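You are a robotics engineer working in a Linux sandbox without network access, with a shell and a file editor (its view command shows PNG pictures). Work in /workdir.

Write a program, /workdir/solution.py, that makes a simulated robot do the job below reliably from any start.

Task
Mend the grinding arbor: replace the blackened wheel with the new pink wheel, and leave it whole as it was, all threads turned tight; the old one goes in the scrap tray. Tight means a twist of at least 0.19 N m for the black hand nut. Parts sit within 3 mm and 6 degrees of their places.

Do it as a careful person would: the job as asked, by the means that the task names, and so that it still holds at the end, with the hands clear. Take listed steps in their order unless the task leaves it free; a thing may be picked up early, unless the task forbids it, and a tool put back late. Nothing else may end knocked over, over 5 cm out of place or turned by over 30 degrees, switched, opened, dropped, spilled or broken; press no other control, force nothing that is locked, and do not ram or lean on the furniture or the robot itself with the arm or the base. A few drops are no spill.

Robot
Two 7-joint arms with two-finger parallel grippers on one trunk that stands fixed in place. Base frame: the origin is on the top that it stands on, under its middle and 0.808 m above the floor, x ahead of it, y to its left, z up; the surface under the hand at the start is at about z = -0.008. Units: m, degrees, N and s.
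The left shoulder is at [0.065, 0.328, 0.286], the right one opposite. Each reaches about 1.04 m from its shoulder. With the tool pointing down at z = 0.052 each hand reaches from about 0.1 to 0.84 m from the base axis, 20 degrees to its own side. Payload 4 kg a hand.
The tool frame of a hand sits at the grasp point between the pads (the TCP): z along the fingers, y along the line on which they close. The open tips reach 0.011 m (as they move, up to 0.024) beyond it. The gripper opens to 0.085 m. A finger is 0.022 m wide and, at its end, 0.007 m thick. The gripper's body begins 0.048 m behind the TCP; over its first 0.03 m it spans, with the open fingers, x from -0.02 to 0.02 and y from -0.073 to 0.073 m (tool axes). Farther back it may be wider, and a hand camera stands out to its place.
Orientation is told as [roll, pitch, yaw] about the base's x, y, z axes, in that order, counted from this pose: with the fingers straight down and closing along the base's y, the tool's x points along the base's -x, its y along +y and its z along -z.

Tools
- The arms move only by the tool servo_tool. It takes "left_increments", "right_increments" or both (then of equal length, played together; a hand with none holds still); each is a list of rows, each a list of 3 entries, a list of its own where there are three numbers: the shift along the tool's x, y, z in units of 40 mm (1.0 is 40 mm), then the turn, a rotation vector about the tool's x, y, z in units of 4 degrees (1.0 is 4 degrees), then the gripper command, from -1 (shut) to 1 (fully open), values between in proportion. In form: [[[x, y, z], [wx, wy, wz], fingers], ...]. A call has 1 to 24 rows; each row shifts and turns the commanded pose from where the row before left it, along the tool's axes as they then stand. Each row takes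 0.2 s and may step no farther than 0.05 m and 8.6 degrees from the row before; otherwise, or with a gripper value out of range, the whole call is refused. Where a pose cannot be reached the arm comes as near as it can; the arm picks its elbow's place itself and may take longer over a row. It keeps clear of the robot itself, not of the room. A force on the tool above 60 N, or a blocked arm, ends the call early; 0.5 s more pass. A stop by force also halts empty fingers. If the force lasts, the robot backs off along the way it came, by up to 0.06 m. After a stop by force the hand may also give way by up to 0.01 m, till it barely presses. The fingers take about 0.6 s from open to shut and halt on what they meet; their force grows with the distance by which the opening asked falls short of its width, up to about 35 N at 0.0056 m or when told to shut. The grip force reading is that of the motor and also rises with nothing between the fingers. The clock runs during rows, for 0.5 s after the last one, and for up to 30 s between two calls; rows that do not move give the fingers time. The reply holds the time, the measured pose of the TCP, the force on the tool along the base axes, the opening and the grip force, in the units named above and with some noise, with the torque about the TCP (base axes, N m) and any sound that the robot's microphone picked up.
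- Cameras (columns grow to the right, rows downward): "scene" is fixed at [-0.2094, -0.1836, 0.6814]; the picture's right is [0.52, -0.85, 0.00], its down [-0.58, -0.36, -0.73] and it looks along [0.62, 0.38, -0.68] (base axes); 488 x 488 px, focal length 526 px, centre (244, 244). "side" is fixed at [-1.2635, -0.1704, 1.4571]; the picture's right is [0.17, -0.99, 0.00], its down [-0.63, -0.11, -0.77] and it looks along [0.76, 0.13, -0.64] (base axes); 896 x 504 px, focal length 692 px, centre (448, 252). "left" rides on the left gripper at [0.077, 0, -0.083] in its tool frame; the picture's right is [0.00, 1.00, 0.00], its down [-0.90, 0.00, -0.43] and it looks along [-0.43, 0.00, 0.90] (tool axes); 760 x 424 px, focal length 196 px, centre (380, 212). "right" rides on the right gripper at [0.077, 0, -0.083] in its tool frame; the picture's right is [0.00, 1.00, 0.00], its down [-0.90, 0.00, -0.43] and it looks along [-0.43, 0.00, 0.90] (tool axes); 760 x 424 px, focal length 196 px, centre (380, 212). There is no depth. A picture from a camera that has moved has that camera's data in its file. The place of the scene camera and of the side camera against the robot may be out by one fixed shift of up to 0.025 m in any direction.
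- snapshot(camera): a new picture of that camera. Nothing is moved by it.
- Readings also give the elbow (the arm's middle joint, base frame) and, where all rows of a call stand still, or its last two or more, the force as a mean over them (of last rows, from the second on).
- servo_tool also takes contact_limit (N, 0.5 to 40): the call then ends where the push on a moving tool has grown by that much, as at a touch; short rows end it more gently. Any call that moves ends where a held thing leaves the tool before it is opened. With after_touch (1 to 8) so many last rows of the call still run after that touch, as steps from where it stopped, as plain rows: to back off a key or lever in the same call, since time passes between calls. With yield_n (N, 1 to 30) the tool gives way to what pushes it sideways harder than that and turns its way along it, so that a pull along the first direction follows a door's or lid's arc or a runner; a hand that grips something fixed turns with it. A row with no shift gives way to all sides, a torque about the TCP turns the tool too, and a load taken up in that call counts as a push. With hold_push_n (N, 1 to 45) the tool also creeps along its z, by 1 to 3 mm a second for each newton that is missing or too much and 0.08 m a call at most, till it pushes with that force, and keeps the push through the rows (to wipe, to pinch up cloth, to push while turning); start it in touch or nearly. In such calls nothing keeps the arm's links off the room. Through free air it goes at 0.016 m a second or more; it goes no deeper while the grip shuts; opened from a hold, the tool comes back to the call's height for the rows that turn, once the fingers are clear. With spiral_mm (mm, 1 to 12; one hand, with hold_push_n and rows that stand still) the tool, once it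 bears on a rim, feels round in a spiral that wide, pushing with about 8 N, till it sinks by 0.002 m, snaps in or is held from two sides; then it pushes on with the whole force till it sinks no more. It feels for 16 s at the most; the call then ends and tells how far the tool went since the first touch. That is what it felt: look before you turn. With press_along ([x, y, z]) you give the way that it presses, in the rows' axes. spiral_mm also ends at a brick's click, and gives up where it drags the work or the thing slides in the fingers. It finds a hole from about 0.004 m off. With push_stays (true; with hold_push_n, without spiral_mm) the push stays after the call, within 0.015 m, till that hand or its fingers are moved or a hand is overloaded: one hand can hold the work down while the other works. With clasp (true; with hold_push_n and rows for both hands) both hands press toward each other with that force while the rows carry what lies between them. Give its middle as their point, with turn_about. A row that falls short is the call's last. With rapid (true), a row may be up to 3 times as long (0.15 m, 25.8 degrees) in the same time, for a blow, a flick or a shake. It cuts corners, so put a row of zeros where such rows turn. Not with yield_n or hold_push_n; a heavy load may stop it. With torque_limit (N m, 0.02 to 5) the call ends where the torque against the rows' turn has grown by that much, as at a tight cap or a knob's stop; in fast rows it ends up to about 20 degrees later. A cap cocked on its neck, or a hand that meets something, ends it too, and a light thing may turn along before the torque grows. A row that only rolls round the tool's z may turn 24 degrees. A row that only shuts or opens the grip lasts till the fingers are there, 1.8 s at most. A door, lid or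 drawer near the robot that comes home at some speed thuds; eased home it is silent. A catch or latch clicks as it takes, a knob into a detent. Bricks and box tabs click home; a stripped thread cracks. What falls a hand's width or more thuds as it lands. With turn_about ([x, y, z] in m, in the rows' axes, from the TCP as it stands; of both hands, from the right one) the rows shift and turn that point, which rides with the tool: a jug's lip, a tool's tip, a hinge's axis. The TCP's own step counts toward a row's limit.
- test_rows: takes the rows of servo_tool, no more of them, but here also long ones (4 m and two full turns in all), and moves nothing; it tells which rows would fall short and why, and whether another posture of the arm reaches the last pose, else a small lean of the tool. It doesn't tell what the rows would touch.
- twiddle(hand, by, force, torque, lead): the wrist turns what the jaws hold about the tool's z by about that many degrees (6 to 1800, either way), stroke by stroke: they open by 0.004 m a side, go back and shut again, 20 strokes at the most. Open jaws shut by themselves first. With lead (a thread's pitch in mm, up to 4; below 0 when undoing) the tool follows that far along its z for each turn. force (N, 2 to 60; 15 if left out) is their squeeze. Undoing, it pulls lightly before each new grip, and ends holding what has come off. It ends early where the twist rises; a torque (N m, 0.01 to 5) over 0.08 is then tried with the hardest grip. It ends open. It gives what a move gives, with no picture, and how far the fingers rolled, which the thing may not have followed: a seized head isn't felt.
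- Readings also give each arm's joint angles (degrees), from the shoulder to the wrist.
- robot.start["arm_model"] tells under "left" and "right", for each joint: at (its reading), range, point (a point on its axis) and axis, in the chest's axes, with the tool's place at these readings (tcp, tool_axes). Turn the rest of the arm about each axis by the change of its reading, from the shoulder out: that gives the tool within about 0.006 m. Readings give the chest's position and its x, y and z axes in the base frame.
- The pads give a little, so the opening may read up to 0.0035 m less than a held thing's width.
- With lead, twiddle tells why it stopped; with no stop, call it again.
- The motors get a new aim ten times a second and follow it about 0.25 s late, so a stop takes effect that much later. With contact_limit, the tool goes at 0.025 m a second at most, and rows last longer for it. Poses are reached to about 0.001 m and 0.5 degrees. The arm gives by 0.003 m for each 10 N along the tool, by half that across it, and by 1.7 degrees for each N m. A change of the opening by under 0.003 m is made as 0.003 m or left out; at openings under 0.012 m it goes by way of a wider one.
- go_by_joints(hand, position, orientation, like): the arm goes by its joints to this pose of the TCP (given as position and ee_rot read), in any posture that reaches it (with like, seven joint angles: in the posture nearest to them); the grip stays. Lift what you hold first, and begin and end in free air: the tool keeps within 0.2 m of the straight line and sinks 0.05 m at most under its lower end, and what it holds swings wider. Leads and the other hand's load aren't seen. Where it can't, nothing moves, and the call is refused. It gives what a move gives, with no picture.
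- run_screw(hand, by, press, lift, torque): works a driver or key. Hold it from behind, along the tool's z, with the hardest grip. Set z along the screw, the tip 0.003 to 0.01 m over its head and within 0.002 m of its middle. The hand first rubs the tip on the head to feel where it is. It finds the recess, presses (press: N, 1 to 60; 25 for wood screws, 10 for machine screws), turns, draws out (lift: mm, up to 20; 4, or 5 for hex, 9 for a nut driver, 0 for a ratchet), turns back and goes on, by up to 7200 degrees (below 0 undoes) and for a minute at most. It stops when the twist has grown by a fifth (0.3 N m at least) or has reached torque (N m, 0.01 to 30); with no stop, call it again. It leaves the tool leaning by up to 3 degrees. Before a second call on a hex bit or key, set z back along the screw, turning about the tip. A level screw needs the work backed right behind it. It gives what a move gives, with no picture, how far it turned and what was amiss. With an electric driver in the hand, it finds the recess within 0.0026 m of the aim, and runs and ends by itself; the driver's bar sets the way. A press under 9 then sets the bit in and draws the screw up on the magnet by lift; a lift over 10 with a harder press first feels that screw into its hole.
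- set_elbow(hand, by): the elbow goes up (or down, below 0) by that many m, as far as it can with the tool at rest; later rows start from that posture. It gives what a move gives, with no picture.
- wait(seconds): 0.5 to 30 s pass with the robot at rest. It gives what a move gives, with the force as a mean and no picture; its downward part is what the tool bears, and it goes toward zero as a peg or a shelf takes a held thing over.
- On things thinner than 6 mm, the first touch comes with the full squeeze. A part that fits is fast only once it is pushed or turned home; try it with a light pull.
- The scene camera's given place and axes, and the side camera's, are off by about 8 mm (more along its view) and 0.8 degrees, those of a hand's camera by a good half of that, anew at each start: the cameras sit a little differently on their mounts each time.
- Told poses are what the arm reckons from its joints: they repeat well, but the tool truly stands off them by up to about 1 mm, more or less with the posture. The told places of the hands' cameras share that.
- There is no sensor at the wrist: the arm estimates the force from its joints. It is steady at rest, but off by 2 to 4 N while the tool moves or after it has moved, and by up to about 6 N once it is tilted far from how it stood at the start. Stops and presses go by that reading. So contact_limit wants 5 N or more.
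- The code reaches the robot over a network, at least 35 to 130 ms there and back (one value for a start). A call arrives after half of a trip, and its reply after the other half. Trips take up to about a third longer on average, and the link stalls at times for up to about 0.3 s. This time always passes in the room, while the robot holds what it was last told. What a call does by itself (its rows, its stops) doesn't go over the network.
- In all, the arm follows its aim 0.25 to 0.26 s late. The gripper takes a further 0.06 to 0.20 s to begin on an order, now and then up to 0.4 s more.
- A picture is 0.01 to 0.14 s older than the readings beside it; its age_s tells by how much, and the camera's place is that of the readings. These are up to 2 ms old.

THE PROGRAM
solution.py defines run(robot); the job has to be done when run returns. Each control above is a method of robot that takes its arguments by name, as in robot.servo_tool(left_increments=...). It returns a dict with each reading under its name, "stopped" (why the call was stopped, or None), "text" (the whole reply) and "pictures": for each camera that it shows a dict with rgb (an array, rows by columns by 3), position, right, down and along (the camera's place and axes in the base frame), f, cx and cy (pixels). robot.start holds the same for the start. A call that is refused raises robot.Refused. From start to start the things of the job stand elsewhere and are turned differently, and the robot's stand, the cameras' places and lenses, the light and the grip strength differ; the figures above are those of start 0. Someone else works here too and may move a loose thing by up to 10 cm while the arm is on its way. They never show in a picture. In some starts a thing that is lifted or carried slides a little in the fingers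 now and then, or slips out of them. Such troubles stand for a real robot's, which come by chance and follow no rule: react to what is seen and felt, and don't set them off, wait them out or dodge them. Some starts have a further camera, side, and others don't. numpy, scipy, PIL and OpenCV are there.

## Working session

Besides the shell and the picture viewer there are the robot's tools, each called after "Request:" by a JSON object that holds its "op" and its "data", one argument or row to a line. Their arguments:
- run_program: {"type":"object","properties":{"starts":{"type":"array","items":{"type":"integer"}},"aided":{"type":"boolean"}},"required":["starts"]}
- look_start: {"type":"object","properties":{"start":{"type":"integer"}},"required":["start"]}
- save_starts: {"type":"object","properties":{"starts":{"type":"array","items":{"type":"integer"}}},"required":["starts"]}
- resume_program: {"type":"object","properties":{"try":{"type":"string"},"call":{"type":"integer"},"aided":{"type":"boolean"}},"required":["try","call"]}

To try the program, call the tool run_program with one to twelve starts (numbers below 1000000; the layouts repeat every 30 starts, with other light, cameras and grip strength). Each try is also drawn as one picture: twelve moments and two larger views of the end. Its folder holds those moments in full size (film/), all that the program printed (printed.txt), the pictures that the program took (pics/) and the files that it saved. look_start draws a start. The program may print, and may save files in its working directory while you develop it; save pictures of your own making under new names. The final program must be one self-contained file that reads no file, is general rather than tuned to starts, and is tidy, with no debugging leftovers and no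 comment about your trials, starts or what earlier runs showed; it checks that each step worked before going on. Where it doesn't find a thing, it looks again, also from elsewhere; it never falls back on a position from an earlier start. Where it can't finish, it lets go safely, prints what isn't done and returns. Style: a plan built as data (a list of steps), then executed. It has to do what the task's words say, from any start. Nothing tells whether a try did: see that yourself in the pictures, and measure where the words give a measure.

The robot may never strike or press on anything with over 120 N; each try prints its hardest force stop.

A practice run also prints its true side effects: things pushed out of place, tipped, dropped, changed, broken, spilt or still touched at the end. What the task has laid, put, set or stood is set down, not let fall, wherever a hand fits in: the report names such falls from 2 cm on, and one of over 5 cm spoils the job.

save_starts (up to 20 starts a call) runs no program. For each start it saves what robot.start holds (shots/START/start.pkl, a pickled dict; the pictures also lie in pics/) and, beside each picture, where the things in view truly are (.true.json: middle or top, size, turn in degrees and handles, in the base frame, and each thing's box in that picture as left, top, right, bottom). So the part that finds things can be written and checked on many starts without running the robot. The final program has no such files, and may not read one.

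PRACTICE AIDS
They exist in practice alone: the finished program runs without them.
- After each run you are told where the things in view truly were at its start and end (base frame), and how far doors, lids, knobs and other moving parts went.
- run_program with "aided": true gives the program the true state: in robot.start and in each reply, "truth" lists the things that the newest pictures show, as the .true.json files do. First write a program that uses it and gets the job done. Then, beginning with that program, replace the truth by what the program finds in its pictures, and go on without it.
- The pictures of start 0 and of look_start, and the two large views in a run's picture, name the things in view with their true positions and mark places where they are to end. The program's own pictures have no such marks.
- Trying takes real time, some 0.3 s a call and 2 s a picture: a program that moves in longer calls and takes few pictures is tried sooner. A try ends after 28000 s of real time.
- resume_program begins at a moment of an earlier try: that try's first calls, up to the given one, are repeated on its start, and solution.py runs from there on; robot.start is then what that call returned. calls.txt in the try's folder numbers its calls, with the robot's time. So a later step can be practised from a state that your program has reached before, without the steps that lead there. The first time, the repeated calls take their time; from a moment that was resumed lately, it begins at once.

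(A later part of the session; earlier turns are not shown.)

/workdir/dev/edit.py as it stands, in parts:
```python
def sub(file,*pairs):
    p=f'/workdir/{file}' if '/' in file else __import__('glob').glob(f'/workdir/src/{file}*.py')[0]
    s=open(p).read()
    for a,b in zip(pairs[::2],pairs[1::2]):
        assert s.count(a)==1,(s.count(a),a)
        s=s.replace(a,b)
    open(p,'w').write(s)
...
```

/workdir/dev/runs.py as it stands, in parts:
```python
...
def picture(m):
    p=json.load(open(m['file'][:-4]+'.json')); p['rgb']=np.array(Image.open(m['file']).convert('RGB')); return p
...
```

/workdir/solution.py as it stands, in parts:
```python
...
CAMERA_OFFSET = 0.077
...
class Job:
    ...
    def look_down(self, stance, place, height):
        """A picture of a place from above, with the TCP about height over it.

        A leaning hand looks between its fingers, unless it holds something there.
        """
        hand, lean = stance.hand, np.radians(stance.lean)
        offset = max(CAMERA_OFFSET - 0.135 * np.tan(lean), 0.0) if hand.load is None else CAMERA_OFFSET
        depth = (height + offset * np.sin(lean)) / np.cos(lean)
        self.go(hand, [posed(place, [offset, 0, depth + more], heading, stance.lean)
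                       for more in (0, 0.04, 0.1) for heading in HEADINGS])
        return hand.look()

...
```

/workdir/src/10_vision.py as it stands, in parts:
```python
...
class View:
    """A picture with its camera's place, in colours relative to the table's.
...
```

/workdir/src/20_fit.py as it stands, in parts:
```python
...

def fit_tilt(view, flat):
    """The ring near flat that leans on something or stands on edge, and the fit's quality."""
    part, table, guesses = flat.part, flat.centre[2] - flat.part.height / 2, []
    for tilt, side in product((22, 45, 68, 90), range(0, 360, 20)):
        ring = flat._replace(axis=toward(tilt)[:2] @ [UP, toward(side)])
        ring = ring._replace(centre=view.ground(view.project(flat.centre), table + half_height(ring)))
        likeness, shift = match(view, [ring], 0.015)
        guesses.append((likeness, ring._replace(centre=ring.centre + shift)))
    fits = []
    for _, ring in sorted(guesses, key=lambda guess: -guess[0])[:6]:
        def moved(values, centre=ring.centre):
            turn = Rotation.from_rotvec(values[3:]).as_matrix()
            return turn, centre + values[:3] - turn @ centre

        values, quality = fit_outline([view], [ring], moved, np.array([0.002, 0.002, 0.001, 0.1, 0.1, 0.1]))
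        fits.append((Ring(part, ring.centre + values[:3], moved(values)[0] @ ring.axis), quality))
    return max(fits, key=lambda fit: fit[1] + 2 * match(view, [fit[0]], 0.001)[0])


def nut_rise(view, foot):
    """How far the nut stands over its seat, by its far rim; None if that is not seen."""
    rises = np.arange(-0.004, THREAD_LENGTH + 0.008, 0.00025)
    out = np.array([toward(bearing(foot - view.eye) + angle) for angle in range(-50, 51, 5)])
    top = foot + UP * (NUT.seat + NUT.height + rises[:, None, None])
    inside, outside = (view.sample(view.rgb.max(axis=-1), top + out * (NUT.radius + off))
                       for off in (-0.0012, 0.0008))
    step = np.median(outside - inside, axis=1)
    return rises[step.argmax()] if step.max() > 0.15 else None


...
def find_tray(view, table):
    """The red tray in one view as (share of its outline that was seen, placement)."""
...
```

```bash
cd /workdir && sed -n 330,640p src/50_job.py; cat build.sh; cat dev/edit.py
```

```text
        self.draw_up()
        return hand

    def held_at(self, level):
        """The pose that holds the load on the spindle's axis, its underside level over the table."""
        part, centre, _ = self.hand.load
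        return posed(self.bench.foot + UP * (level + part.height / 2), centre, self.hand.pose.heading, 0)

    def held_level(self):
        ring = self.hand.carried
        return ring.centre[2] - ring.part.height / 2 - self.bench.table

    def draw_up(self):
        """Draw the load off the spindle, turning it a little where it sticks."""
        hand, part = self.hand, self.hand.load.part
        for turn in (15, -30, 30, -30, 30):
            if not hand.probe(self.held_at(SPINDLE_TOP + 0.022), 14):
                return
            hand.roll(hand.pose.heading + turn)
        hand.probe(self.held_at(part.seat), 10)
        self.leave_on_spindle()
        raise Setback(f"the {part.name} sticks on the spindle")

    def leave_on_spindle(self):
        hand, part = self.hand, self.hand.load.part
        clear = self.held_at(SPINDLE_TOP + 0.025)
        hand.set_jaws(2 * part.radius + 0.012)
        self.bench.stack.append(part)
        hand.move(clear, step=0.015)

    def free_spot(self, part, stances):
        """A ring on bare table near the arbor, with room round it, that suits all these stances."""
        bench = self.bench
        spots = level_grid(bench.foot, 0.3, 0.02, bench.table).reshape(-1, 3)
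        patches = spots[:, None] + level_grid((0, 0), 0.03, 0.015, 0.0).reshape(-1, 3)
        bare = np.mean(np.any([bare_table(view, patches) for view in self.overviews], axis=0), axis=1) > 0.95
        room, away = bench.distance(spots, part), apart(spots, bench.foot)
        cost = (away + 4 * np.maximum(0.08 - room, 0) + 0.3 * ~bare
                + 2 * np.maximum(abs(apart(spots, self.hand.shoulder) - 0.48) - 0.12, 0))
        for k in np.argsort(cost):
            ring = Ring(part, spots[k] + UP * part.height / 2)
            if (room[k] > part.radius + 0.02 and (bare[k] or away[k] < 0.2)
                    and all(self.effort(stance, ring) < 1.2 for stance in stances)):
                return ring
        raise Setback(f"there is no room on the table for the {part.name}")

    def lay_aside(self, hand, next_stance):
        stance = Stance(hand, level_lean(hand.load))
        self.set_down(hand, self.free_spot(hand.load.part, [stance, next_stance]))

    def set_down(self, hand, ring):
        """Lower the load till it rests where ring is, and let go of it."""
        part, opening = ring.part, 2 * ring.part.radius + 0.01
        poses = [posed(ring.centre, hand.load.centre, heading, level_lean(hand.load)) for heading in HEADINGS]
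        pose = self.go(hand, poses, 0.045, opening)
        hand.move(raised(pose, 0.038))
        if not hand.probe(raised(pose, -0.012), 6, step=0.0025) or hand.pose.place[2] > pose.place[2] + 0.012:
            hand.move(raised(pose, 0.06), step=0.01)
            raise Setback(f"the {part.name} found no proper rest")
        self.bench.loose[part] = ring._replace(centre=at_height(hand.carried.centre, ring.centre[2]))
        hand.set_jaws(opening)
        hand.move(raised(hand.pose, 0.045), step=0.015)

    # -- the nut

    def regrip_nut(self, rise, twist):
        """Turn the open fingers back and shut them on the nut; returns its rise."""
        hand, pose = self.hand, self.spindle_pose(NUT, rise, twist)
        hand.set_jaws(2 * NUT.radius + 0.012)
        hand.roll(pose.heading)
        hand.tidy_elbow()
        hand.move(pose)
        seen = nut_rise(hand.look(), self.bench.foot)
        if not hand.shut_on(NUT):
            raise Setback("the fingers missed the nut")
        return rise if seen is None else seen

    def nut_is_free(self):
        """Pull lightly at the held nut; tells whether it came up."""
        start = self.hand.pose
        self.hand.probe(raised(start, 0.009), 8, step=0.001)
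        return self.hand.pose.place[2] > start.place[2] + 0.0035

    def unscrew(self, rise):
        """Turn the gripped nut till it comes free; returns its rise and the pose at the last grip."""
        hand = self.hand
        for _ in range(20):
            grasp = hand.pose
            hand.roll(grasp.heading + STROKE)
            risen = min(rise + THREAD_PITCH * STROKE / 360, THREAD_LENGTH)
            if risen > THREAD_LENGTH - 0.003 and self.nut_is_free():
                return rise, grasp
            rise = self.regrip_nut(risen, -STROKE / 2)
        raise Setback("the nut does not come off")

    def nut_twist(self):
        """The twist that the nut bears, read against that with the fingers open."""
        hand = self.hand
        hand.roll(hand.pose.heading - 6)
        hand.rest()
        loaded = hand.reading("wrist_torque")[2]
        hand.set_jaws(2 * NUT.radius + 0.012)
        hand.rest()
        return abs(loaded - hand.reading("wrist_torque")[2])

    # -- putting on

    def present(self, part, twist):
        """Hold a part centred just over the spindle's tip; tells whether it still sits as grasped."""
        hand = self.hand
        self.take(part, self.upright)
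        heading = self.spindle_pose(part, 0.0, twist).heading
        self.go(hand, [self.held_at(SPINDLE_TOP + 0.03)._replace(heading=heading)])
        hand.move(self.held_at(SPINDLE_TOP + 0.02), step=0.004)
        if hand.load_has_slid():
            return False
        for gap in (0.012, 0.005):
            hand.move(self.held_at(SPINDLE_TOP + gap), step=0.004)
        return True

    def slide_down(self, part):
        """Lower the load along the spindle; tells whether it reached its seat."""
        hand = self.hand
        if hand.probe(self.held_at(SPINDLE_TOP - 0.009), 8, step=0.002):
            return False
        for turn in (15, -30, 30, -30):
            hand.probe(self.held_at(part.seat - 0.006), 10, step=0.0025)
            if self.held_level() < part.seat + 0.002:
                return True
            hand.roll(hand.pose.heading + turn, hold_push_n=8)
        return False

    # -- the steps

    def survey(self, _):
        """Find the things on the bench and choose the hand for the arbor."""
        bench, views = self.bench, []
        for number in range(len(LOOKOUTS)):
            views += self.overview(number)
            missing = self.chart(views)
            if not missing:
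                break
        if set(missing) - {BLUE.name, "leaflet"}:
            raise Setback("not found: " + ", ".join(missing))
        self.overviews = [view for view in views if is_hand_view(view)]

        def awkwardness(hand):
            nut = stacked([NUT], bench.foot + 0.03 * UP)[0]
            others = [bench.loose[PINK], self.scrap_place()]
            return (3 * self.effort(Stance(hand, 0), nut)
                    + sum(min(self.effort(Stance(hand, 0), ring), 1.5) for ring in others))

        self.hand = min(self.hands, key=awkwardness)

    def gauge(self, _):
        """Measure, by sight and touch, where the spindle stands and how the hand's camera sits."""
        bench, hand, parts = self.bench, self.hand, [GREEN, FLANGE, NUT]
        height = NUT.seat + NUT.height
        views = self.look_all_round(bench.foot + height * UP)
        _, shift, quality = calibrate(views, stacked(parts, bench.foot))
        if quality > 0.3:
            bench.table = self.feel_height(bench.foot + shift + height * UP) - height
            bench.foot = at_height(bench.foot + shift, bench.table)
            hand.mount, shift, quality = calibrate(views, stacked(parts, bench.foot))
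        if quality < 0.4:
            raise Setback(f"the arbor is not clear enough in the {hand.side} camera")
        bench.foot, hand.doubt = bench.foot + shift, 0.003
        self.overviews += [views[0], views[-1]]
        self.chart(self.overviews)

    def take_off(self, part):
        self.take(part, self.upright)
        self.lay_aside(self.hand, self.upright)

    def scrap_place(self):
        return Ring(WORN, self.bench.tray.place + UP * (TRAY_FLOOR + WORN.height / 2))

    def scrap(self, part):
        stance = self.stance_for(self.upright, self.scrap_place())
        if part in self.bench.loose and self.inspect_tray(stance):
            return
        self.take(part, stance)
        self.inspect_tray(stance)
        self.set_down(stance.hand, self.scrap_place())
        if not self.inspect_tray(stance):
            raise Setback(f"the {part.name} is not in the tray")

    def put_on(self, part):
        if not (self.present(part, 0) and self.slide_down(part)):
            self.draw_up()
            self.lay_aside(self.hand, self.upright)
            raise Setback(f"the {part.name} has shifted in the fingers and needs a new grasp")
        self.leave_on_spindle()
        if self.rise_on_spindle(part) > 0.003:
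            raise Setback(f"the {part.name} is not down on its seat")

    def start_nut(self, part):
        hand = self.hand
        if self.present(part, 150):
            hand.probe(self.held_at(part.seat), 6, step=0.001)
            hand.roll(hand.pose.heading - 300, hold_push_n=5)
            if not self.nut_is_free():
                hand.set_jaws(2 * part.radius + 0.012)
                self.bench.stack.append(part)
                return
        self.draw_up()
        self.lay_aside(hand, self.upright)
        raise Setback("the nut did not take the thread and needs a new grasp")

    def tighten(self, part):
        """Screw the nut down, till it is seen on its seat and has twice borne the twist."""
        hand, rise, proofs = self.hand, THREAD_LENGTH - 0.002, 0
        if np.linalg.norm(hand.pose.place - self.spindle_pose(part, rise, 0).place) > 0.01:
            rise = self.rise_on_spindle(part)
            self.reach_round(part, rise, STROKE / 2)
        for _ in range(24):
            rise = self.regrip_nut(rise, STROKE / 2)
            start = hand.pose.heading
            hand.roll(start - (40 if proofs else STROKE), torque_limit=0.5)
            rise = max(rise - THREAD_PITCH * (start - hand.pose.heading) / 360, 0.0)
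            proofs += rise < 0.002 and self.nut_twist() > TIGHT
            if proofs == 2:
                return
        raise Setback("the nut does not come tight")

    def stand_clear(self, _):
        hand = self.hand
        hand.move(raised(hand.pose, 0.05), step=0.01)
        self.park(hand)

    # -- carrying out the plan

    def recover(self, setback):
        """Get the hands free after a setback, and note where a dropped part fell."""
        if isinstance(setback, Slip):
            part, centre, _ = setback.ring
            if apart(centre, self.bench.foot) < part.bore:
                self.bench.stack.append(part)
            else:
                self.bench.drop(part, centre)
        for hand in self.hands:
            if hand.parked:
                continue
            if isinstance(setback, Slip) or hand.load is None:
                hand.set_jaws(FULL_OPENING)
            hand.probe(raised(hand.pose, 0.04), 15)

    def carry_out(self, step):
        """Do one step, starting it afresh after a setback; tells whether it got done."""
        self.dead_ends = []
        for _ in range(ATTEMPTS):
            try:
                step.action(self, step.part)
                return True
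            except (Setback, self.robot.Refused) as setback:
                print(f"While trying to {step.words}: {setback}.")
                with suppress(Setback, self.robot.Refused):
                    self.recover(setback)
        return False

    def give_up(self):
        """Set down whatever is held and get the hands out of the way."""
        for hand in self.hands:
            with suppress(Setback, self.robot.Refused):
                if hand.load is not None:
                    self.lay_aside(hand, Stance(hand, level_lean(hand.load)))
            with suppress(Setback, self.robot.Refused):
                if hand.load is not None:
                    hand.probe(raised(hand.pose, self.bench.table - hand.pose.place[2]), 6)
                hand.set_jaws(FULL_OPENING)
                hand.rise(LOOKOUT_HEIGHT)


Step = namedtuple("Step", "action part words")

PLAN = [
    Step(Job.survey, None, "find the things on the bench"),
    Step(Job.gauge, None, "measure the arbor"),
    Step(Job.take_off, NUT, "unscrew the hand nut"),
    Step(Job.take_off, FLANGE, "take off the flange"),
    Step(Job.take_off, GREEN, "take off the green wheel"),
    Step(Job.take_off, SPACER, "take off the spacer"),
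    Step(Job.scrap, WORN, "put the blackened wheel in the scrap tray"),
    Step(Job.put_on, PINK, "put on the pink wheel"),
    Step(Job.put_on, SPACER, "put the spacer back"),
    Step(Job.put_on, GREEN, "put the green wheel back"),
    Step(Job.put_on, FLANGE, "put the flange back"),
    Step(Job.start_nut, NUT, "start the hand nut on its thread"),
    Step(Job.tighten, NUT, "turn the hand nut tight"),
    Step(Job.stand_clear, None, "take the hands away"),
]


def run(robot):
    job = Job(robot)
    for number, step in enumerate(PLAN):
        if not job.carry_out(step):
            job.give_up()
            print("Not done: " + "; ".join(step.words for step in PLAN[number:]) + ".")
            return
    print("The arbor is mended and the blackened wheel is in the scrap tray.")
#!/bin/bash
# build.sh [dev] : concatenate the sources into solution.py
cd /workdir; cat src/[0-9]*.py > solution.py; cp solution.py dev/sol.py
if [ "$1" = dev ]; then cat dev/debug.py >> solution.py; fi
if [ -n "$2" ]; then cat $2 >> solution.py; fi
python -m py_compile solution.py && wc -l solution.py
def sub(file,*pairs):
    p=f'/workdir/{file}' if '/' in file else __import__('glob').glob(f'/workdir/src/{file}*.py')[0]
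    s=open(p).read()
    for a,b in zip(pairs[::2],pairs[1::2]):
        assert s.count(a)==1,(s.count(a),a)
        s=s.replace(a,b)
    open(p,'w').write(s)
def func(file,name,new):
    """replace a def (method or function) by new text"""
    import ast,glob
    p=glob.glob(f'/workdir/src/{file}*.py')[0]; s=open(p).read(); L=s.split('\n')
    n=[x for x in ast.walk(ast.parse(s)) if isinstance(x,ast.FunctionDef) and x.name==name]; assert len(n)==1,(name,len(n))
    new=new.strip('\n').split('\n') if new.strip() else []
    end=n[0].end_lineno
    if not new:
        while end<len(L)-1 and not L[end].strip(): end+=1
    open(p,'w').write('\n'.join(L[:n[0].lineno-1]+new+L[end:]))
```

```bash
cd /workdir/dev && python - <<'E'
from edit import *
import re
s=open('/workdir/src/20_fit.py').read()
i=s.index('def fit_tilt'); j=s.index('def nut_rise')
open('/workdir/dev/fit_tilt_kept.txt','w').write(s[i:j])
open('/workdir/src/20_fit.py','w').write(s[:i]+s[j:])
sub('50','''        offset = max(CAMERA_OFFSET - 0.135 * np.tan(lean), 0.0) if hand.load is None else CAMERA_OFFSET
        depth = (height + offset * np.sin(lean)) / np.cos(lean)
''','''        offset = CAMERA_OFFSET - np.clip(0.135 * np.tan(lean), 0.0, CAMERA_OFFSET) * (hand.load is None)
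        depth = max((height + offset * np.sin(lean)) / np.cos(lean), height)
''')
E
cd /workdir && ./build.sh && python -m pyflakes solution.py; python dev/dry.py "[0]" 2>&1 | tail -5
```

```text
1603 solution.py
19/0 l0 pink [0.17 0.32] tray [ 0.31 -0.18] unfold pin:r30 3s
30 of 30 ok; troubled 1
python3.13: No module named pyflakes
```

Request:
{"op": "run_program", "data": {
  "starts": [80,85,87,88,90,91,92,93,94,95,96,97],
  "aided": false
}}

```text
start 80: the program ran to its end; ended at 838 s after 519 calls; force stops 0; side effects: none; picture: runs/017_start80/film.png
truly, at the start (base frame, m): pink wheel middle [0.095, 0.228, 0.001], turned -7.0 degrees; wide brass spacer middle [0.283, 0.074, 0.06], turned -86.0 degrees; thin green wheel middle [0.283, 0.074, 0.073], turned -86.0 degrees; steel flange middle [0.283, 0.074, 0.085], turned -86.0 degrees; black hand nut middle [0.283, 0.074, 0.1], turned -86.0 degrees; blackened wheel middle [0.283, 0.074, 0.043], turned -86.0 degrees; scrap top [0.172, -0.176, -0.005], turned -122.0 degrees; leaflet middle [0.542, 0.228, 0.124], turned -93.0 degrees; coarse blue wheel middle [0.326, 0.347, -0.001], turned -86.0 degrees; scrap tray middle [0.172, -0.176, 0.006], turned -122.0 degrees
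truly, at the end (base frame, m): pink wheel middle [0.283, 0.074, 0.043], turned -25.0 degrees; wide brass spacer middle [0.283, 0.073, 0.06], turned -87.0 degrees; thin green wheel middle [0.283, 0.073, 0.073], turned -87.0 degrees; steel flange middle [0.283, 0.073, 0.085], turned -86.0 degrees; black hand nut middle [0.283, 0.074, 0.1], turned -140.0 degrees; blackened wheel middle [0.172, -0.176, 0.005], turned -97.0 degrees; scrap top [0.172, -0.176, -0.005], turned -122.0 degrees
The arbor is mended and the blackened wheel is in the scrap tray.

start 85: the program ran to its end; ended at 750 s after 476 calls; force stops 0; side effects: none; picture: runs/017_start85/film.png
truly, at the start (base frame, m): pink wheel middle [0.636, 0.107, 0.003], turned -176.0 degrees; wide brass spacer middle [0.541, -0.04, 0.062], turned 170.0 degrees; thin green wheel middle [0.541, -0.04, 0.075], turned 170.0 degrees; steel flange middle [0.541, -0.04, 0.087], turned 170.0 degrees; black hand nut middle [0.541, -0.04, 0.102], turned 170.0 degrees; blackened wheel middle [0.541, -0.04, 0.045], turned 170.0 degrees; scrap top [0.367, 0.032, -0.003], turned 153.0 degrees; scrap tray middle [0.367, 0.032, 0.008], turned 153.0 degrees; leaflet middle [0.445, -0.24, 0.126], turned 164.0 degrees
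truly, at the end (base frame, m): pink wheel middle [0.541, -0.04, 0.045], turned 161.0 degrees; wide brass spacer middle [0.541, -0.04, 0.062], turned 170.0 degrees; thin green wheel middle [0.541, -0.04, 0.075], turned 169.0 degrees; steel flange middle [0.541, -0.04, 0.087], turned 169.0 degrees; black hand nut middle [0.541, -0.04, 0.102], turned 153.0 degrees; blackened wheel middle [0.368, 0.032, 0.007], turned -122.0 degrees; scrap top [0.367, 0.032, -0.003], turned 153.0 degrees; leaflet middle [0.445, -0.24, 0.126], turned 164.0 degrees
The arbor is mended and the blackened wheel is in the scrap tray.

start 87: the program ran to its end; ended at 721 s after 471 calls; force stops 0; side effects: none; picture: runs/017_start87/film.png
truly, at the start (base frame, m): pink wheel middle [0.179, -0.177, 0.001], turned -157.0 degrees; thin green wheel middle [0.406, 0.006, 0.073], turned 1.0 degrees; steel flange middle [0.406, 0.006, 0.085], turned 1.0 degrees; black hand nut middle [0.406, 0.006, 0.1], turned 1.0 degrees; blackened wheel middle [0.406, 0.006, 0.043], turned 1.0 degrees; scrap top [0.602, 0.032, -0.005], turned 6.0 degrees; leaflet middle [0.499, 0.329, 0.124], turned 4.0 degrees; scrap tray middle [0.602, 0.032, 0.006], turned 6.0 degrees; coarse blue wheel middle [0.135, 0.062, -0.001], turned 1.0 degrees
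truly, at the end (base frame, m): pink wheel middle [0.406, 0.006, 0.043], turned -155.0 degrees; wide brass spacer middle [0.406, 0.006, 0.06], turned 1.0 degrees; thin green wheel middle [0.406, 0.006, 0.073], turned 1.0 degrees; steel flange middle [0.406, 0.006, 0.085], turned -30.0 degrees; black hand nut middle [0.406, 0.006, 0.1], turned 32.0 degrees; blackened wheel middle [0.602, 0.032, 0.005], turned -1.0 degrees; scrap top [0.602, 0.032, -0.005], turned 6.0 degrees; leaflet middle [0.499, 0.329, 0.124], turned 4.0 degrees
The arbor is mended and the blackened wheel is in the scrap tray.

start 88: the program ran to its end; ended at 829 s after 553 calls; force stops 0; side effects: none; picture: runs/017_start88/film.png
truly, at the start (base frame, m): pink wheel middle [0.198, 0.232, 0.009], turned 22.0 degrees; thin green wheel middle [0.266, 0.135, 0.081], turned -78.0 degrees; steel flange middle [0.266, 0.135, 0.093], turned -78.0 degrees; black hand nut middle [0.266, 0.135, 0.108], turned -78.0 degrees; blackened wheel middle [0.266, 0.135, 0.051], turned -78.0 degrees; scrap top [0.312, -0.156, 0.003], turned -85.0 degrees; leaflet middle [0.516, 0.095, 0.132], turned -90.0 degrees; scrap tray middle [0.312, -0.156, 0.014], turned -85.0 degrees; coarse blue wheel middle [0.266, 0.412, 0.007], turned -78.0 degrees
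truly, at the end (base frame, m): pink wheel middle [0.266, 0.136, 0.051], turned -1.0 degrees; wide brass spacer middle [0.266, 0.135, 0.068], turned -77.0 degrees; thin green wheel middle [0.266, 0.136, 0.081], turned -150.0 degrees; steel flange middle [0.266, 0.136, 0.093], turned -62.0 degrees; black hand nut middle [0.266, 0.135, 0.108], turned -47.0 degrees; blackened wheel middle [0.312, -0.157, 0.013], turned 6.0 degrees; scrap top [0.312, -0.156, 0.003], turned -85.0 degrees
While trying to put on the pink wheel: the pink wheel has shifted in the fingers and needs a new grasp.
While trying to put the flange back: the steel flange has shifted in the fingers and needs a new grasp.
The arbor is mended and the blackened wheel is in the scrap tray.

start 90: the program ran to its end; ended at 790 s after 541 calls; force stops 0; side effects: none; picture: runs/017_start90/film.png
truly, at the start (base frame, m): pink wheel middle [0.479, 0.352, 0.001], turned 48.0 degrees; wide brass spacer middle [0.35, 0.151, 0.06], turned -133.0 degrees; thin green wheel middle [0.35, 0.151, 0.073], turned -133.0 degrees; steel flange middle [0.35, 0.151, 0.085], turned -133.0 degrees; black hand nut middle [0.35, 0.151, 0.1], turned -133.0 degrees; blackened wheel middle [0.35, 0.151, 0.043], turned -133.0 degrees; scrap top [0.219, -0.072, -0.005], turned -136.0 degrees; leaflet middle [0.496, -0.113, 0.124], turned -132.0 degrees; scrap tray middle [0.219, -0.072, 0.006], turned -136.0 degrees; coarse blue wheel middle [0.577, 0.309, -0.001], turned -133.0 degrees
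truly, at the end (base frame, m): pink wheel middle [0.35, 0.151, 0.043], turned 15.0 degrees; thin green wheel middle [0.35, 0.151, 0.073], turned -56.0 degrees; steel flange middle [0.35, 0.151, 0.085], turned -175.0 degrees; black hand nut middle [0.35, 0.151, 0.1], turned 64.0 degrees; blackened wheel middle [0.219, -0.073, 0.005], turned -116.0 degrees; scrap top [0.219, -0.072, -0.005], turned -136.0 degrees; leaflet middle [0.496, -0.113, 0.124], turned -132.0 degrees
While trying to take off the flange: the steel flange slipped out of the fingers.
While trying to take off the green wheel: the thin green wheel slipped out of the fingers.
While trying to put the spacer back: the brass spacer slipped out of the fingers.
The arbor is mended and the blackened wheel is in the scrap tray.

start 91: the program ran to its end; ended at 761 s after 478 calls; force stops 0; side effects: none; picture: runs/017_start91/film.png
truly, at the start (base frame, m): pink wheel middle [0.659, -0.081, 0.005], turned 62.0 degrees; thin green wheel middle [0.538, -0.055, 0.077], turned 171.0 degrees; steel flange middle [0.538, -0.055, 0.089], turned 171.0 degrees; black hand nut middle [0.538, -0.055, 0.103], turned 171.0 degrees; blackened wheel middle [0.538, -0.055, 0.047], turned 171.0 degrees; scrap top [0.255, 0.034, -0.001], turned -173.0 degrees; leaflet middle [0.489, -0.281, 0.127], turned 165.0 degrees; scrap tray middle [0.255, 0.034, 0.01], turned -173.0 degrees
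truly, at the end (base frame, m): pink wheel middle [0.538, -0.055, 0.047], turned 32.0 degrees; thin green wheel middle [0.538, -0.055, 0.077], turned -84.0 degrees; steel flange middle [0.538, -0.055, 0.089], turned 172.0 degrees; black hand nut middle [0.538, -0.055, 0.103], turned 179.0 degrees; blackened wheel middle [0.255, 0.033, 0.009], turned -159.0 degrees; scrap top [0.255, 0.034, -0.001], turned -173.0 degrees; leaflet middle [0.489, -0.281, 0.127], turned 165.0 degrees
The arbor is mended and the blackened wheel is in the scrap tray.

start 92: the program ran to its end; ended at 803 s after 501 calls; force stops 0; side effects: none; picture: runs/017_start92/film.png
truly, at the start (base frame, m): pink wheel middle [0.834, 0.144, 0.001], turned -16.0 degrees; thin green wheel middle [0.577, -0.01, 0.073], turned 179.0 degrees; steel flange middle [0.577, -0.01, 0.085], turned 179.0 degrees; black hand nut middle [0.577, -0.01, 0.1], turned 179.0 degrees; blackened wheel middle [0.577, -0.01, 0.043], turned 179.0 degrees; scrap top [0.372, -0.075, -0.005], turned 167.0 degrees; scrap tray middle [0.372, -0.075, 0.006], turned 167.0 degrees; leaflet middle [0.661, -0.321, 0.124], turned 176.0 degrees
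truly, at the end (base frame, m): pink wheel middle [0.577, -0.009, 0.043], turned -90.0 degrees; thin green wheel middle [0.577, -0.01, 0.073], turned 180.0 degrees; steel flange middle [0.577, -0.01, 0.085], turned -91.0 degrees; black hand nut middle [0.577, -0.01, 0.1], turned 171.0 degrees; blackened wheel middle [0.372, -0.076, 0.005], turned -168.0 degrees; scrap top [0.372, -0.075, -0.005], turned 167.0 degrees; leaflet middle [0.661, -0.321, 0.124], turned 176.0 degrees
The arbor is mended and the blackened wheel is in the scrap tray.

start 93: the program ran to its end; ended at 734 s after 493 calls; force stops 0; side effects: none; picture: runs/017_start93/film.png
truly, at the start (base frame, m): pink wheel middle [0.836, 0.056, 0.009], turned 132.0 degrees; thin green wheel middle [0.492, -0.017, 0.081], turned 177.0 degrees; steel flange middle [0.492, -0.017, 0.093], turned 177.0 degrees; black hand nut middle [0.492, -0.017, 0.108], turned 177.0 degrees; blackened wheel middle [0.492, -0.017, 0.051], turned 177.0 degrees; scrap top [0.204, 0.024, 0.003], turned 180.0 degrees; leaflet middle [0.471, -0.288, 0.132], turned -180.0 degrees; scrap tray middle [0.204, 0.024, 0.014], turned 180.0 degrees
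truly, at the end (base frame, m): pink wheel middle [0.492, -0.016, 0.051], turned -133.0 degrees; thin green wheel middle [0.492, -0.016, 0.081], turned 178.0 degrees; steel flange middle [0.492, -0.017, 0.093], turned 177.0 degrees; black hand nut middle [0.492, -0.017, 0.108], turned -143.0 degrees; blackened wheel middle [0.204, 0.024, 0.013], turned 96.0 degrees; scrap top [0.204, 0.024, 0.003], turned 180.0 degrees; leaflet middle [0.471, -0.288, 0.132], turned -180.0 degrees
The arbor is mended and the blackened wheel is in the scrap tray.

start 94: the program ran to its end; ended at 921 s after 611 calls; force stops 0; side effects: none; picture: runs/017_start94/film.png
truly, at the start (base frame, m): pink wheel middle [0.201, 0.181, 0.005], turned 51.0 degrees; thin green wheel middle [0.247, 0.091, 0.077], turned -75.0 degrees; steel flange middle [0.247, 0.091, 0.089], turned -75.0 degrees; black hand nut middle [0.247, 0.091, 0.103], turned -75.0 degrees; blackened wheel middle [0.247, 0.091, 0.047], turned -75.0 degrees; scrap top [0.242, -0.216, -0.001], turned -49.0 degrees; leaflet middle [0.537, 0.154, 0.127], turned -68.0 degrees; coarse blue wheel middle [0.233, 0.367, 0.003], turned -75.0 degrees; scrap tray middle [0.242, -0.216, 0.01], turned -49.0 degrees
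truly, at the end (base frame, m): pink wheel middle [0.247, 0.091, 0.047], turned 42.0 degrees; wide brass spacer middle [0.247, 0.091, 0.064], turned -91.0 degrees; thin green wheel middle [0.247, 0.091, 0.077], turned -121.0 degrees; steel flange middle [0.247, 0.091, 0.089], turned -75.0 degrees; black hand nut middle [0.247, 0.091, 0.103], turned -43.0 degrees; blackened wheel middle [0.241, -0.213, 0.009], turned -142.0 degrees; scrap top [0.242, -0.216, -0.001], turned -49.0 degrees
While trying to take off the spacer: the brass spacer slipped out of the fingers.
While trying to put the spacer back: the brass spacer has shifted in the fingers and needs a new grasp.
While trying to put the green wheel back: the thin green wheel slipped out of the fingers.
While trying to put the green wheel back: the thin green wheel slipped out of the fingers.
The arbor is mended and the blackened wheel is in the scrap tray.

start 95: the program ran to its end; ended at 748 s after 480 calls; force stops 0; side effects: none; picture: runs/017_start95/film.png
truly, at the start (base frame, m): pink wheel middle [0.627, -0.103, 0.003], turned -139.0 degrees; thin green wheel middle [0.507, -0.074, 0.075], turned 169.0 degrees; steel flange middle [0.507, -0.074, 0.087], turned 169.0 degrees; black hand nut middle [0.507, -0.074, 0.102], turned 169.0 degrees; blackened wheel middle [0.507, -0.074, 0.045], turned 169.0 degrees; scrap top [0.33, 0.003, -0.003], turned 156.0 degrees; leaflet middle [0.441, -0.34, 0.126], turned 156.0 degrees; scrap tray middle [0.33, 0.003, 0.008], turned 156.0 degrees
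truly, at the end (base frame, m): pink wheel middle [0.507, -0.075, 0.045], turned -155.0 degrees; thin green wheel middle [0.508, -0.075, 0.075], turned 170.0 degrees; steel flange middle [0.508, -0.074, 0.087], turned 168.0 degrees; black hand nut middle [0.507, -0.074, 0.102], turned 79.0 degrees; blackened wheel middle [0.329, 0.002, 0.007], turned 169.0 degrees; scrap top [0.33, 0.003, -0.003], turned 156.0 degrees; leaflet middle [0.441, -0.34, 0.126], turned 156.0 degrees
The arbor is mended and the blackened wheel is in the scrap tray.

start 96: the program ran to its end; ended at 825 s after 555 calls; force stops 0; side effects: none; picture: runs/017_start96/film.png
truly, at the start (base frame, m): pink wheel middle [0.326, 0.281, 0.006], turned 127.0 degrees; thin green wheel middle [0.281, 0.123, 0.078], turned -124.0 degrees; steel flange middle [0.281, 0.123, 0.09], turned -124.0 degrees; black hand nut middle [0.281, 0.123, 0.105], turned -124.0 degrees; blackened wheel middle [0.281, 0.123, 0.048], turned -124.0 degrees; scrap top [0.194, -0.089, 0.0], turned -123.0 degrees; leaflet middle [0.607, 0.09, 0.129], turned -128.0 degrees; coarse blue wheel middle [0.482, 0.312, 0.004], turned -124.0 degrees; scrap tray middle [0.194, -0.089, 0.011], turned -123.0 degrees
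truly, at the end (base frame, m): pink wheel middle [0.281, 0.123, 0.048], turned 144.0 degrees; thin green wheel middle [0.281, 0.123, 0.078], turned -125.0 degrees; steel flange middle [0.281, 0.123, 0.09], turned -172.0 degrees; black hand nut middle [0.281, 0.123, 0.105], turned 86.0 degrees; blackened wheel middle [0.183, -0.119, 0.01], turned -141.0 degrees; scrap top [0.183, -0.119, 0.0], turned -119.0 degrees
While trying to take off the spacer: the brass spacer slipped out of the fingers.
While trying to put the spacer back: the brass spacer has shifted in the fingers and needs a new grasp.
While trying to put the flange back: the steel flange has shifted in the fingers and needs a new grasp.
The arbor is mended and the blackened wheel is in the scrap tray.

start 97: the program ran to its end; ended at 784 s after 524 calls; force stops 0; side effects: none; picture: runs/017_start97/film.png
truly, at the start (base frame, m): pink wheel middle [0.525, 0.387, 0.003], turned 102.0 degrees; wide brass spacer middle [0.4, 0.378, 0.062], turned -129.0 degrees; thin green wheel middle [0.4, 0.378, 0.075], turned -129.0 degrees; steel flange middle [0.4, 0.378, 0.087], turned -129.0 degrees; black hand nut middle [0.4, 0.378, 0.102], turned -129.0 degrees; blackened wheel middle [0.4, 0.378, 0.045], turned -129.0 degrees; scrap top [0.213, 0.166, -0.003], turned -103.0 degrees; coarse blue wheel middle [0.616, 0.55, 0.001], turned -129.0 degrees; scrap tray middle [0.213, 0.166, 0.008], turned -103.0 degrees
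truly, at the end (base frame, m): pink wheel middle [0.4, 0.378, 0.045], turned 155.0 degrees; wide brass spacer middle [0.399, 0.378, 0.062], turned -130.0 degrees; thin green wheel middle [0.4, 0.378, 0.075], turned -129.0 degrees; steel flange middle [0.4, 0.378, 0.087], turned -133.0 degrees; black hand nut middle [0.4, 0.378, 0.102], turned -91.0 degrees; blackened wheel middle [0.212, 0.166, 0.007], turned 175.0 degrees; scrap top [0.213, 0.166, -0.003], turned -103.0 degrees
While trying to take off the flange: the steel flange slipped out of the fingers.
While trying to put the blackened wheel in the scrap tray: the blackened wheel slipped out of the fingers.
The arbor is mended and the blackened wheel is in the scrap tray.
```

View /workdir/runs/017_start96/film.png

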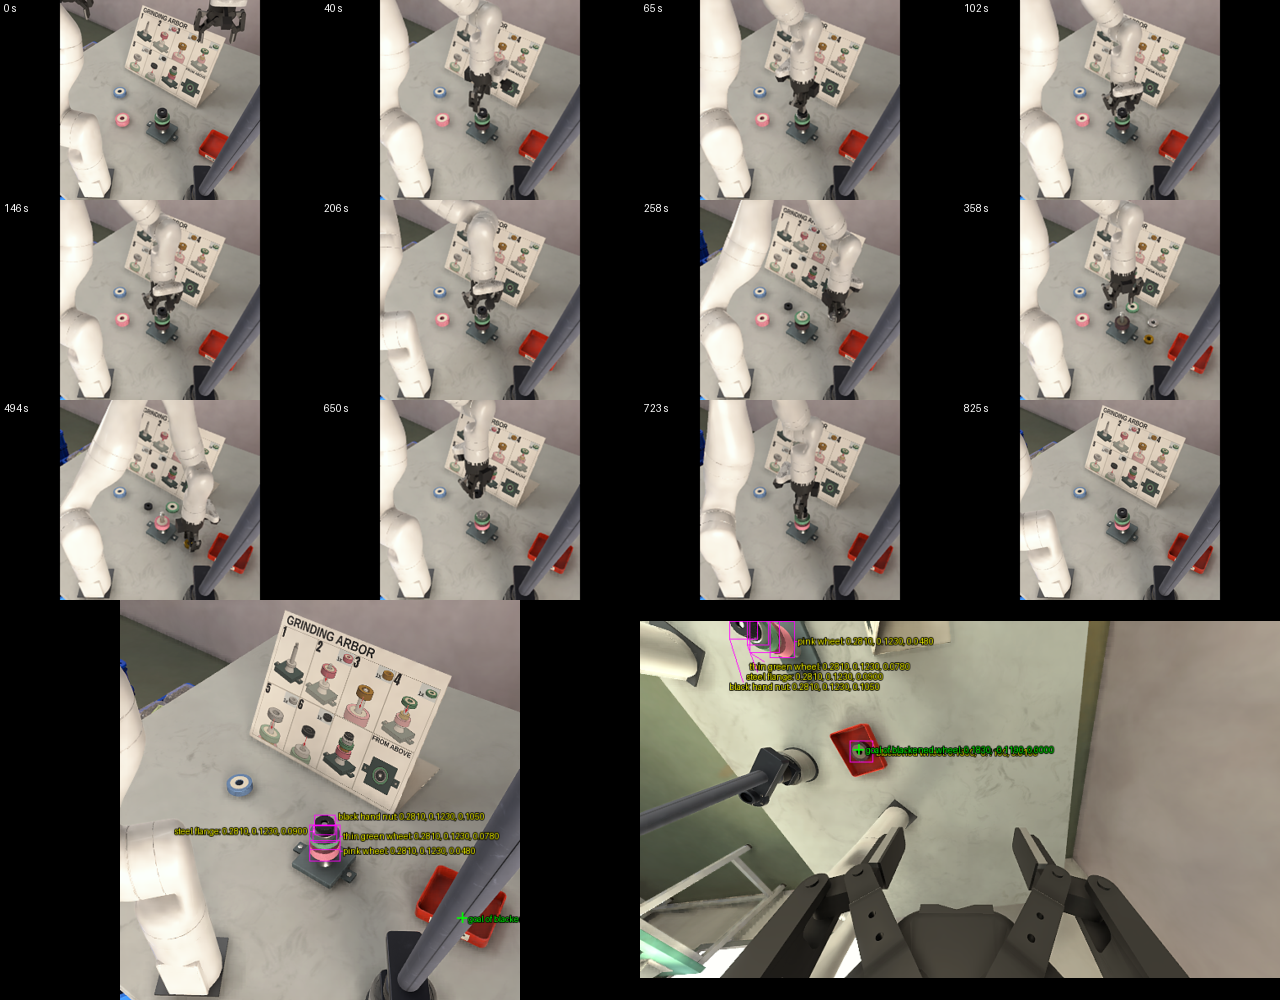

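```bash
cd /workdir; ls runs/017_start96 runs/017_start96/film; tail -30 runs/017_start96/calls.txt | cut -c1-300
```

```text
runs/017_start96:
calls.txt
film
film.png
pics
printed.txt
solution.py

runs/017_start96/film:
00_0s.png
01_40s.png
02_65s.png
03_102s.png
04_146s.png
05_206s.png
06_258s.png
07_358s.png
08_494s.png
09_650s.png
10_723s.png
11_825s.png
526 782.4 s servo_tool
527 783.4 s wait
528 784.2 s servo_tool
529 788.0 s servo_tool
530 790.1 s set_elbow
531 790.8 s servo_tool
532 791.9 s wait
533 792.0 s snapshot
534 793.2 s servo_tool
535 796.9 s servo_tool
536 797.6 s servo_tool
537 798.7 s wait
538 799.7 s servo_tool
539 800.8 s wait
540 801.6 s servo_tool
541 804.9 s servo_tool
542 806.4 s set_elbow
543 807.2 s servo_tool
544 808.3 s wait
545 808.4 s snapshot
546 810.1 s servo_tool
547 812.3 s servo_tool
548 813.1 s servo_tool
549 814.2 s wait
550 815.9 s servo_tool
551 817.0 s wait
552 818.8 s servo_tool
553 818.9 s test_rows
554 824.3 s servo_tool
555 825.1 s servo_tool
```

```bash
cd /workdir && ls runs/017_start96/pics | grep png | tr '\n' ' '; grep -n snapshot runs/017_start96/calls.txt | awk '{printf "%s %s; ", $1,$2}'; cat dev/runs.py; cat runs/017_start96/pics/$(ls runs/017_start96/pics | grep json | head -8 | tail -1)
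```

```text
000_left.png 000_right.png 000_scene.png 000_side.png 008_right.png 010_left.png 011_scene.png 012_side.png 019_left.png 024_left.png 029_left.png 033_left.png 038_left.png 043_left.png 047_left.png 062_left.png 082_left.png 092_left.png 102_left.png 112_left.png 122_left.png 131_left.png 142_left.png 152_left.png 158_left.png 171_left.png 181_left.png 193_left.png 203_left.png 215_left.png 225_left.png 235_left.png 239_left.png 244_left.png 251_left.png 263_left.png 272_left.png 278_left.png 282_left.png 293_left.png 297_left.png 302_left.png 308_left.png 315_left.png 326_left.png 331_left.png 336_left.png 342_left.png 348_left.png 362_left.png 367_left.png 374_left.png 380_left.png 390_left.png 395_left.png 400_left.png 406_left.png 412_left.png 423_left.png 427_left.png 432_left.png 438_left.png 444_left.png 458_left.png 463_left.png 469_left.png 476_left.png 486_left.png 490_left.png 495_left.png 501_left.png 509_left.png 521_left.png 530_left.png 538_left.png 547_left.png 555_left.png 563_left.png 572_left.png 584_left.png 597_left.png 6:6 19.7; 8:8 20.9; 9:9 21.0; 10:10 21.1; 16:16 31.9; 20:20 35.5; 24:24 39.6; 28:28 44.1; 32:32 48.5; 36:36 53.0; 40:40 56.7; 52:52 75.0; 67:67 102.2; 75:75 118.1; 83:83 133.3; 91:91 148.1; 99:99 163.1; 107:107 178.1; 116:116 194.3; 125:125 210.7; 130:130 219.7; 142:142 239.8; 151:151 250.9; 162:162 268.7; 171:171 278.8; 182:182 297.6; 191:191 310.1; 200:200 327.6; 204:204 331.3; 209:209 336.7; 215:215 343.1; 226:226 358.8; 235:235 372.1; 240:240 381.9; 244:244 385.2; 254:254 398.4; 258:258 404.0; 263:263 409.5; 269:269 416.6; 275:275 423.7; 286:286 440.6; 290:290 444.8; 295:295 450.8; 301:301 457.1; 307:307 464.1; 320:320 484.2; 325:325 489.9; 331:331 496.5; 337:337 503.5; 347:347 518.0; 351:351 522.5; 356:356 527.2; 362:362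 533.6; 368:368 540.6; 378:378 554.1; 382:382 558.7; 387:387 563.4; 393:393 569.9; 399:399 576.8; 412:412 596.3; 417:417 601.0; 423:423 607.7; 429:429 615.9; 439:439 628.0; 443:443 632.1; 448:448 636.6; 454:454 643.3; 461:461 655.9; 473:473 680.9; 481:481 695.5; 489:489 710.2; 497:497 724.6; 505:505 740.0; 513:513 756.2; 521:521 771.6; 533:533 792.0; 545:545 808.4; import sys,pickle,json,glob,os; sys.path.insert(0,'/workdir/dev')
from sol import *
from PIL import Image
np.set_printoptions(suppress=True,linewidth=200,precision=1)
PARTS={p.name:p for p in (NUT,FLANGE,GREEN,SPACER,WORN,PINK,BLUE)}
def metas(run):
    out=[]
    with open(f'/workdir/runs/{run}/meta.pkl','rb') as f:
        while True:
            try: m=pickle.load(f); m['run']=run; out.append(m)
            except EOFError: break
    files=sorted((f for f in glob.glob(f'/workdir/runs/{run}/pics/*.png') if not os.path.basename(f).startswith('000_')),key=lambda f:int(os.path.basename(f).split('_')[0]))
    for m,f in zip(out,files): m['file']=f
    if len(files)!=len(out): print('mismatch',run,len(files),len(out))
    return [m for m in out if 'file' in m]
def picture(m):
    p=json.load(open(m['file'][:-4]+'.json')); p['rgb']=np.array(Image.open(m['file']).convert('RGB')); return p
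def view(m):
    return View(picture(m),m['mount'] if m.get('mount') is not None else np.zeros(6))
def true(m,part):
    return next((t for n,t in m['truth'].items() if part.name in n),None)
def crop(m,v,c,half=(75,65),z=2,rings=None,text=''):
    p=v.project(c); M=np.array([[z,0,z*(half[0]-p[0])],[0,z,z*(half[1]-p[1])]])
    im=cv2.warpAffine(picture(m)['rgb'],M,(int(2*half[0]*z),int(2*half[1]*z)),flags=cv2.INTER_CUBIC)
    if rings:
        for q in v.project(outline(v,rings)[0][::2]): cv2.circle(im,tuple(np.round(M@np.append(q,1)).astype(int)),1,(255,0,0),-1)
    cv2.putText(im,text,(2,14),0,0.5,(255,255,0),2); cv2.putText(im,text,(2,14),0,0.5,(0,0,0),1)
    return im
def sheet(tiles,name,n=6):
    tiles=tiles+[np.zeros_like(tiles[0])]*(-len(tiles)%n)
    cv2.imwrite(f'/workdir/pics/{name}.png',np.vstack([np.hstack(tiles[i:i+n]) for i in range(0,len(tiles),n)])[...,::-1])
def job_of(m):
    class R: start={}
    job=Job(R()); b=job.bench; b.foot=m['foot']; b.table=m['table']; b.stack=[PARTS[n] for n in m['stack']]
    b.loose={PARTS[n]:Ring(PARTS[n],c,a) for n,(c,a) in m['loose'].items()}; b.tray=Placement(*m['tray']); b.leaflet=m['leaflet'] and Placement(*m['leaflet'])
    return job
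{"position": [0.1971, 0.7577, 0.7955], "right": [-0.9572, -0.2896, 0.0], "down": [-0.2077, 0.6864, -0.6969], "along": [0.2018, -0.6671, -0.7171], "f": 692.4, "cx": 448.0, "cy": 252.0, "age_s": 0.11}
```

```bash
cd /workdir && cat > dev/t_traymove.py <<'E'
from runs import *
np.set_printoptions(precision=3)
run=sys.argv[1]
for f in sorted(glob.glob(f'/workdir/runs/{run}/pics/*_left.png'))[int(sys.argv[2]):int(sys.argv[3])]:
    v=View(picture({'file':f})); s,t=find_tray(v,-0.004)
    print(os.path.basename(f),v.eye,round(s,2),t and (t.place,round(t.yaw%180)))
E
cd dev && python t_traymove.py 017_start96 18 33
```

```text
158_left.png [0.299 0.197 0.224] 0.34 (array([ 0.238, -0.097, -0.004]), 155)
171_left.png [0.353 0.143 0.25 ] 0.49 (array([ 0.188, -0.074, -0.004]), 146)
181_left.png [0.335 0.07  0.192] 0.53 (array([ 0.192, -0.088, -0.004]), 57)
193_left.png [0.335 0.071 0.249] 0.63 (array([ 0.196, -0.083, -0.004]), 57)
203_left.png [0.336 0.071 0.177] 0.47 (array([ 0.192, -0.088, -0.004]), 57)
215_left.png [0.263 0.05  0.25 ] 0.0 None
225_left.png [0.335 0.07  0.166] 0.44 (array([ 0.194, -0.09 , -0.004]), 60)
235_left.png [0.262 0.075 0.235] 0.5 (array([ 0.182, -0.12 , -0.004]), 63)
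239_left.png [ 0.221 -0.013  0.236] 0.67 (array([ 0.18 , -0.118, -0.004]), 60)
244_left.png [0.261 0.054 0.13 ] 0.34 (array([ 0.185, -0.121, -0.004]), 60)
251_left.png [0.261 0.055 0.104] 0.0 None
263_left.png [0.354 0.143 0.25 ] 0.52 (array([ 0.176, -0.105, -0.004]), 150)
272_left.png [0.334 0.07  0.144] 0.2 (array([ 0.184, -0.12 , -0.004]), 65)
278_left.png [ 0.191 -0.092  0.27 ] 0.76 (array([ 0.181, -0.117, -0.004]), 60)
282_left.png [ 0.182 -0.118  0.269] 0.77 (array([ 0.181, -0.117, -0.004]), 60)
```

```bash
cd /workdir && python - <<'E'
import cv2,numpy as np
ims=[cv2.imread(f'runs/017_start96/pics/{n}_left.png') for n in (225,235,239,244)]
cv2.imwrite('pics/traymove.png',np.vstack([np.hstack(ims[:2]),np.hstack(ims[2:])]))
E
sed -n 191,204p runs/017_start96/calls.txt
```

```text
191 310.1 s snapshot
192 314.5 s servo_tool
193 314.8 s test_rows
194 317.0 s servo_tool
195 318.6 s servo_tool
196 321.4 s servo_tool
197 321.7 s test_rows
198 326.5 s servo_tool
199 327.5 s wait
200 327.6 s snapshot
201 327.9 s test_rows
202 330.1 s servo_tool
203 331.2 s wait
204 331.3 s snapshot
```

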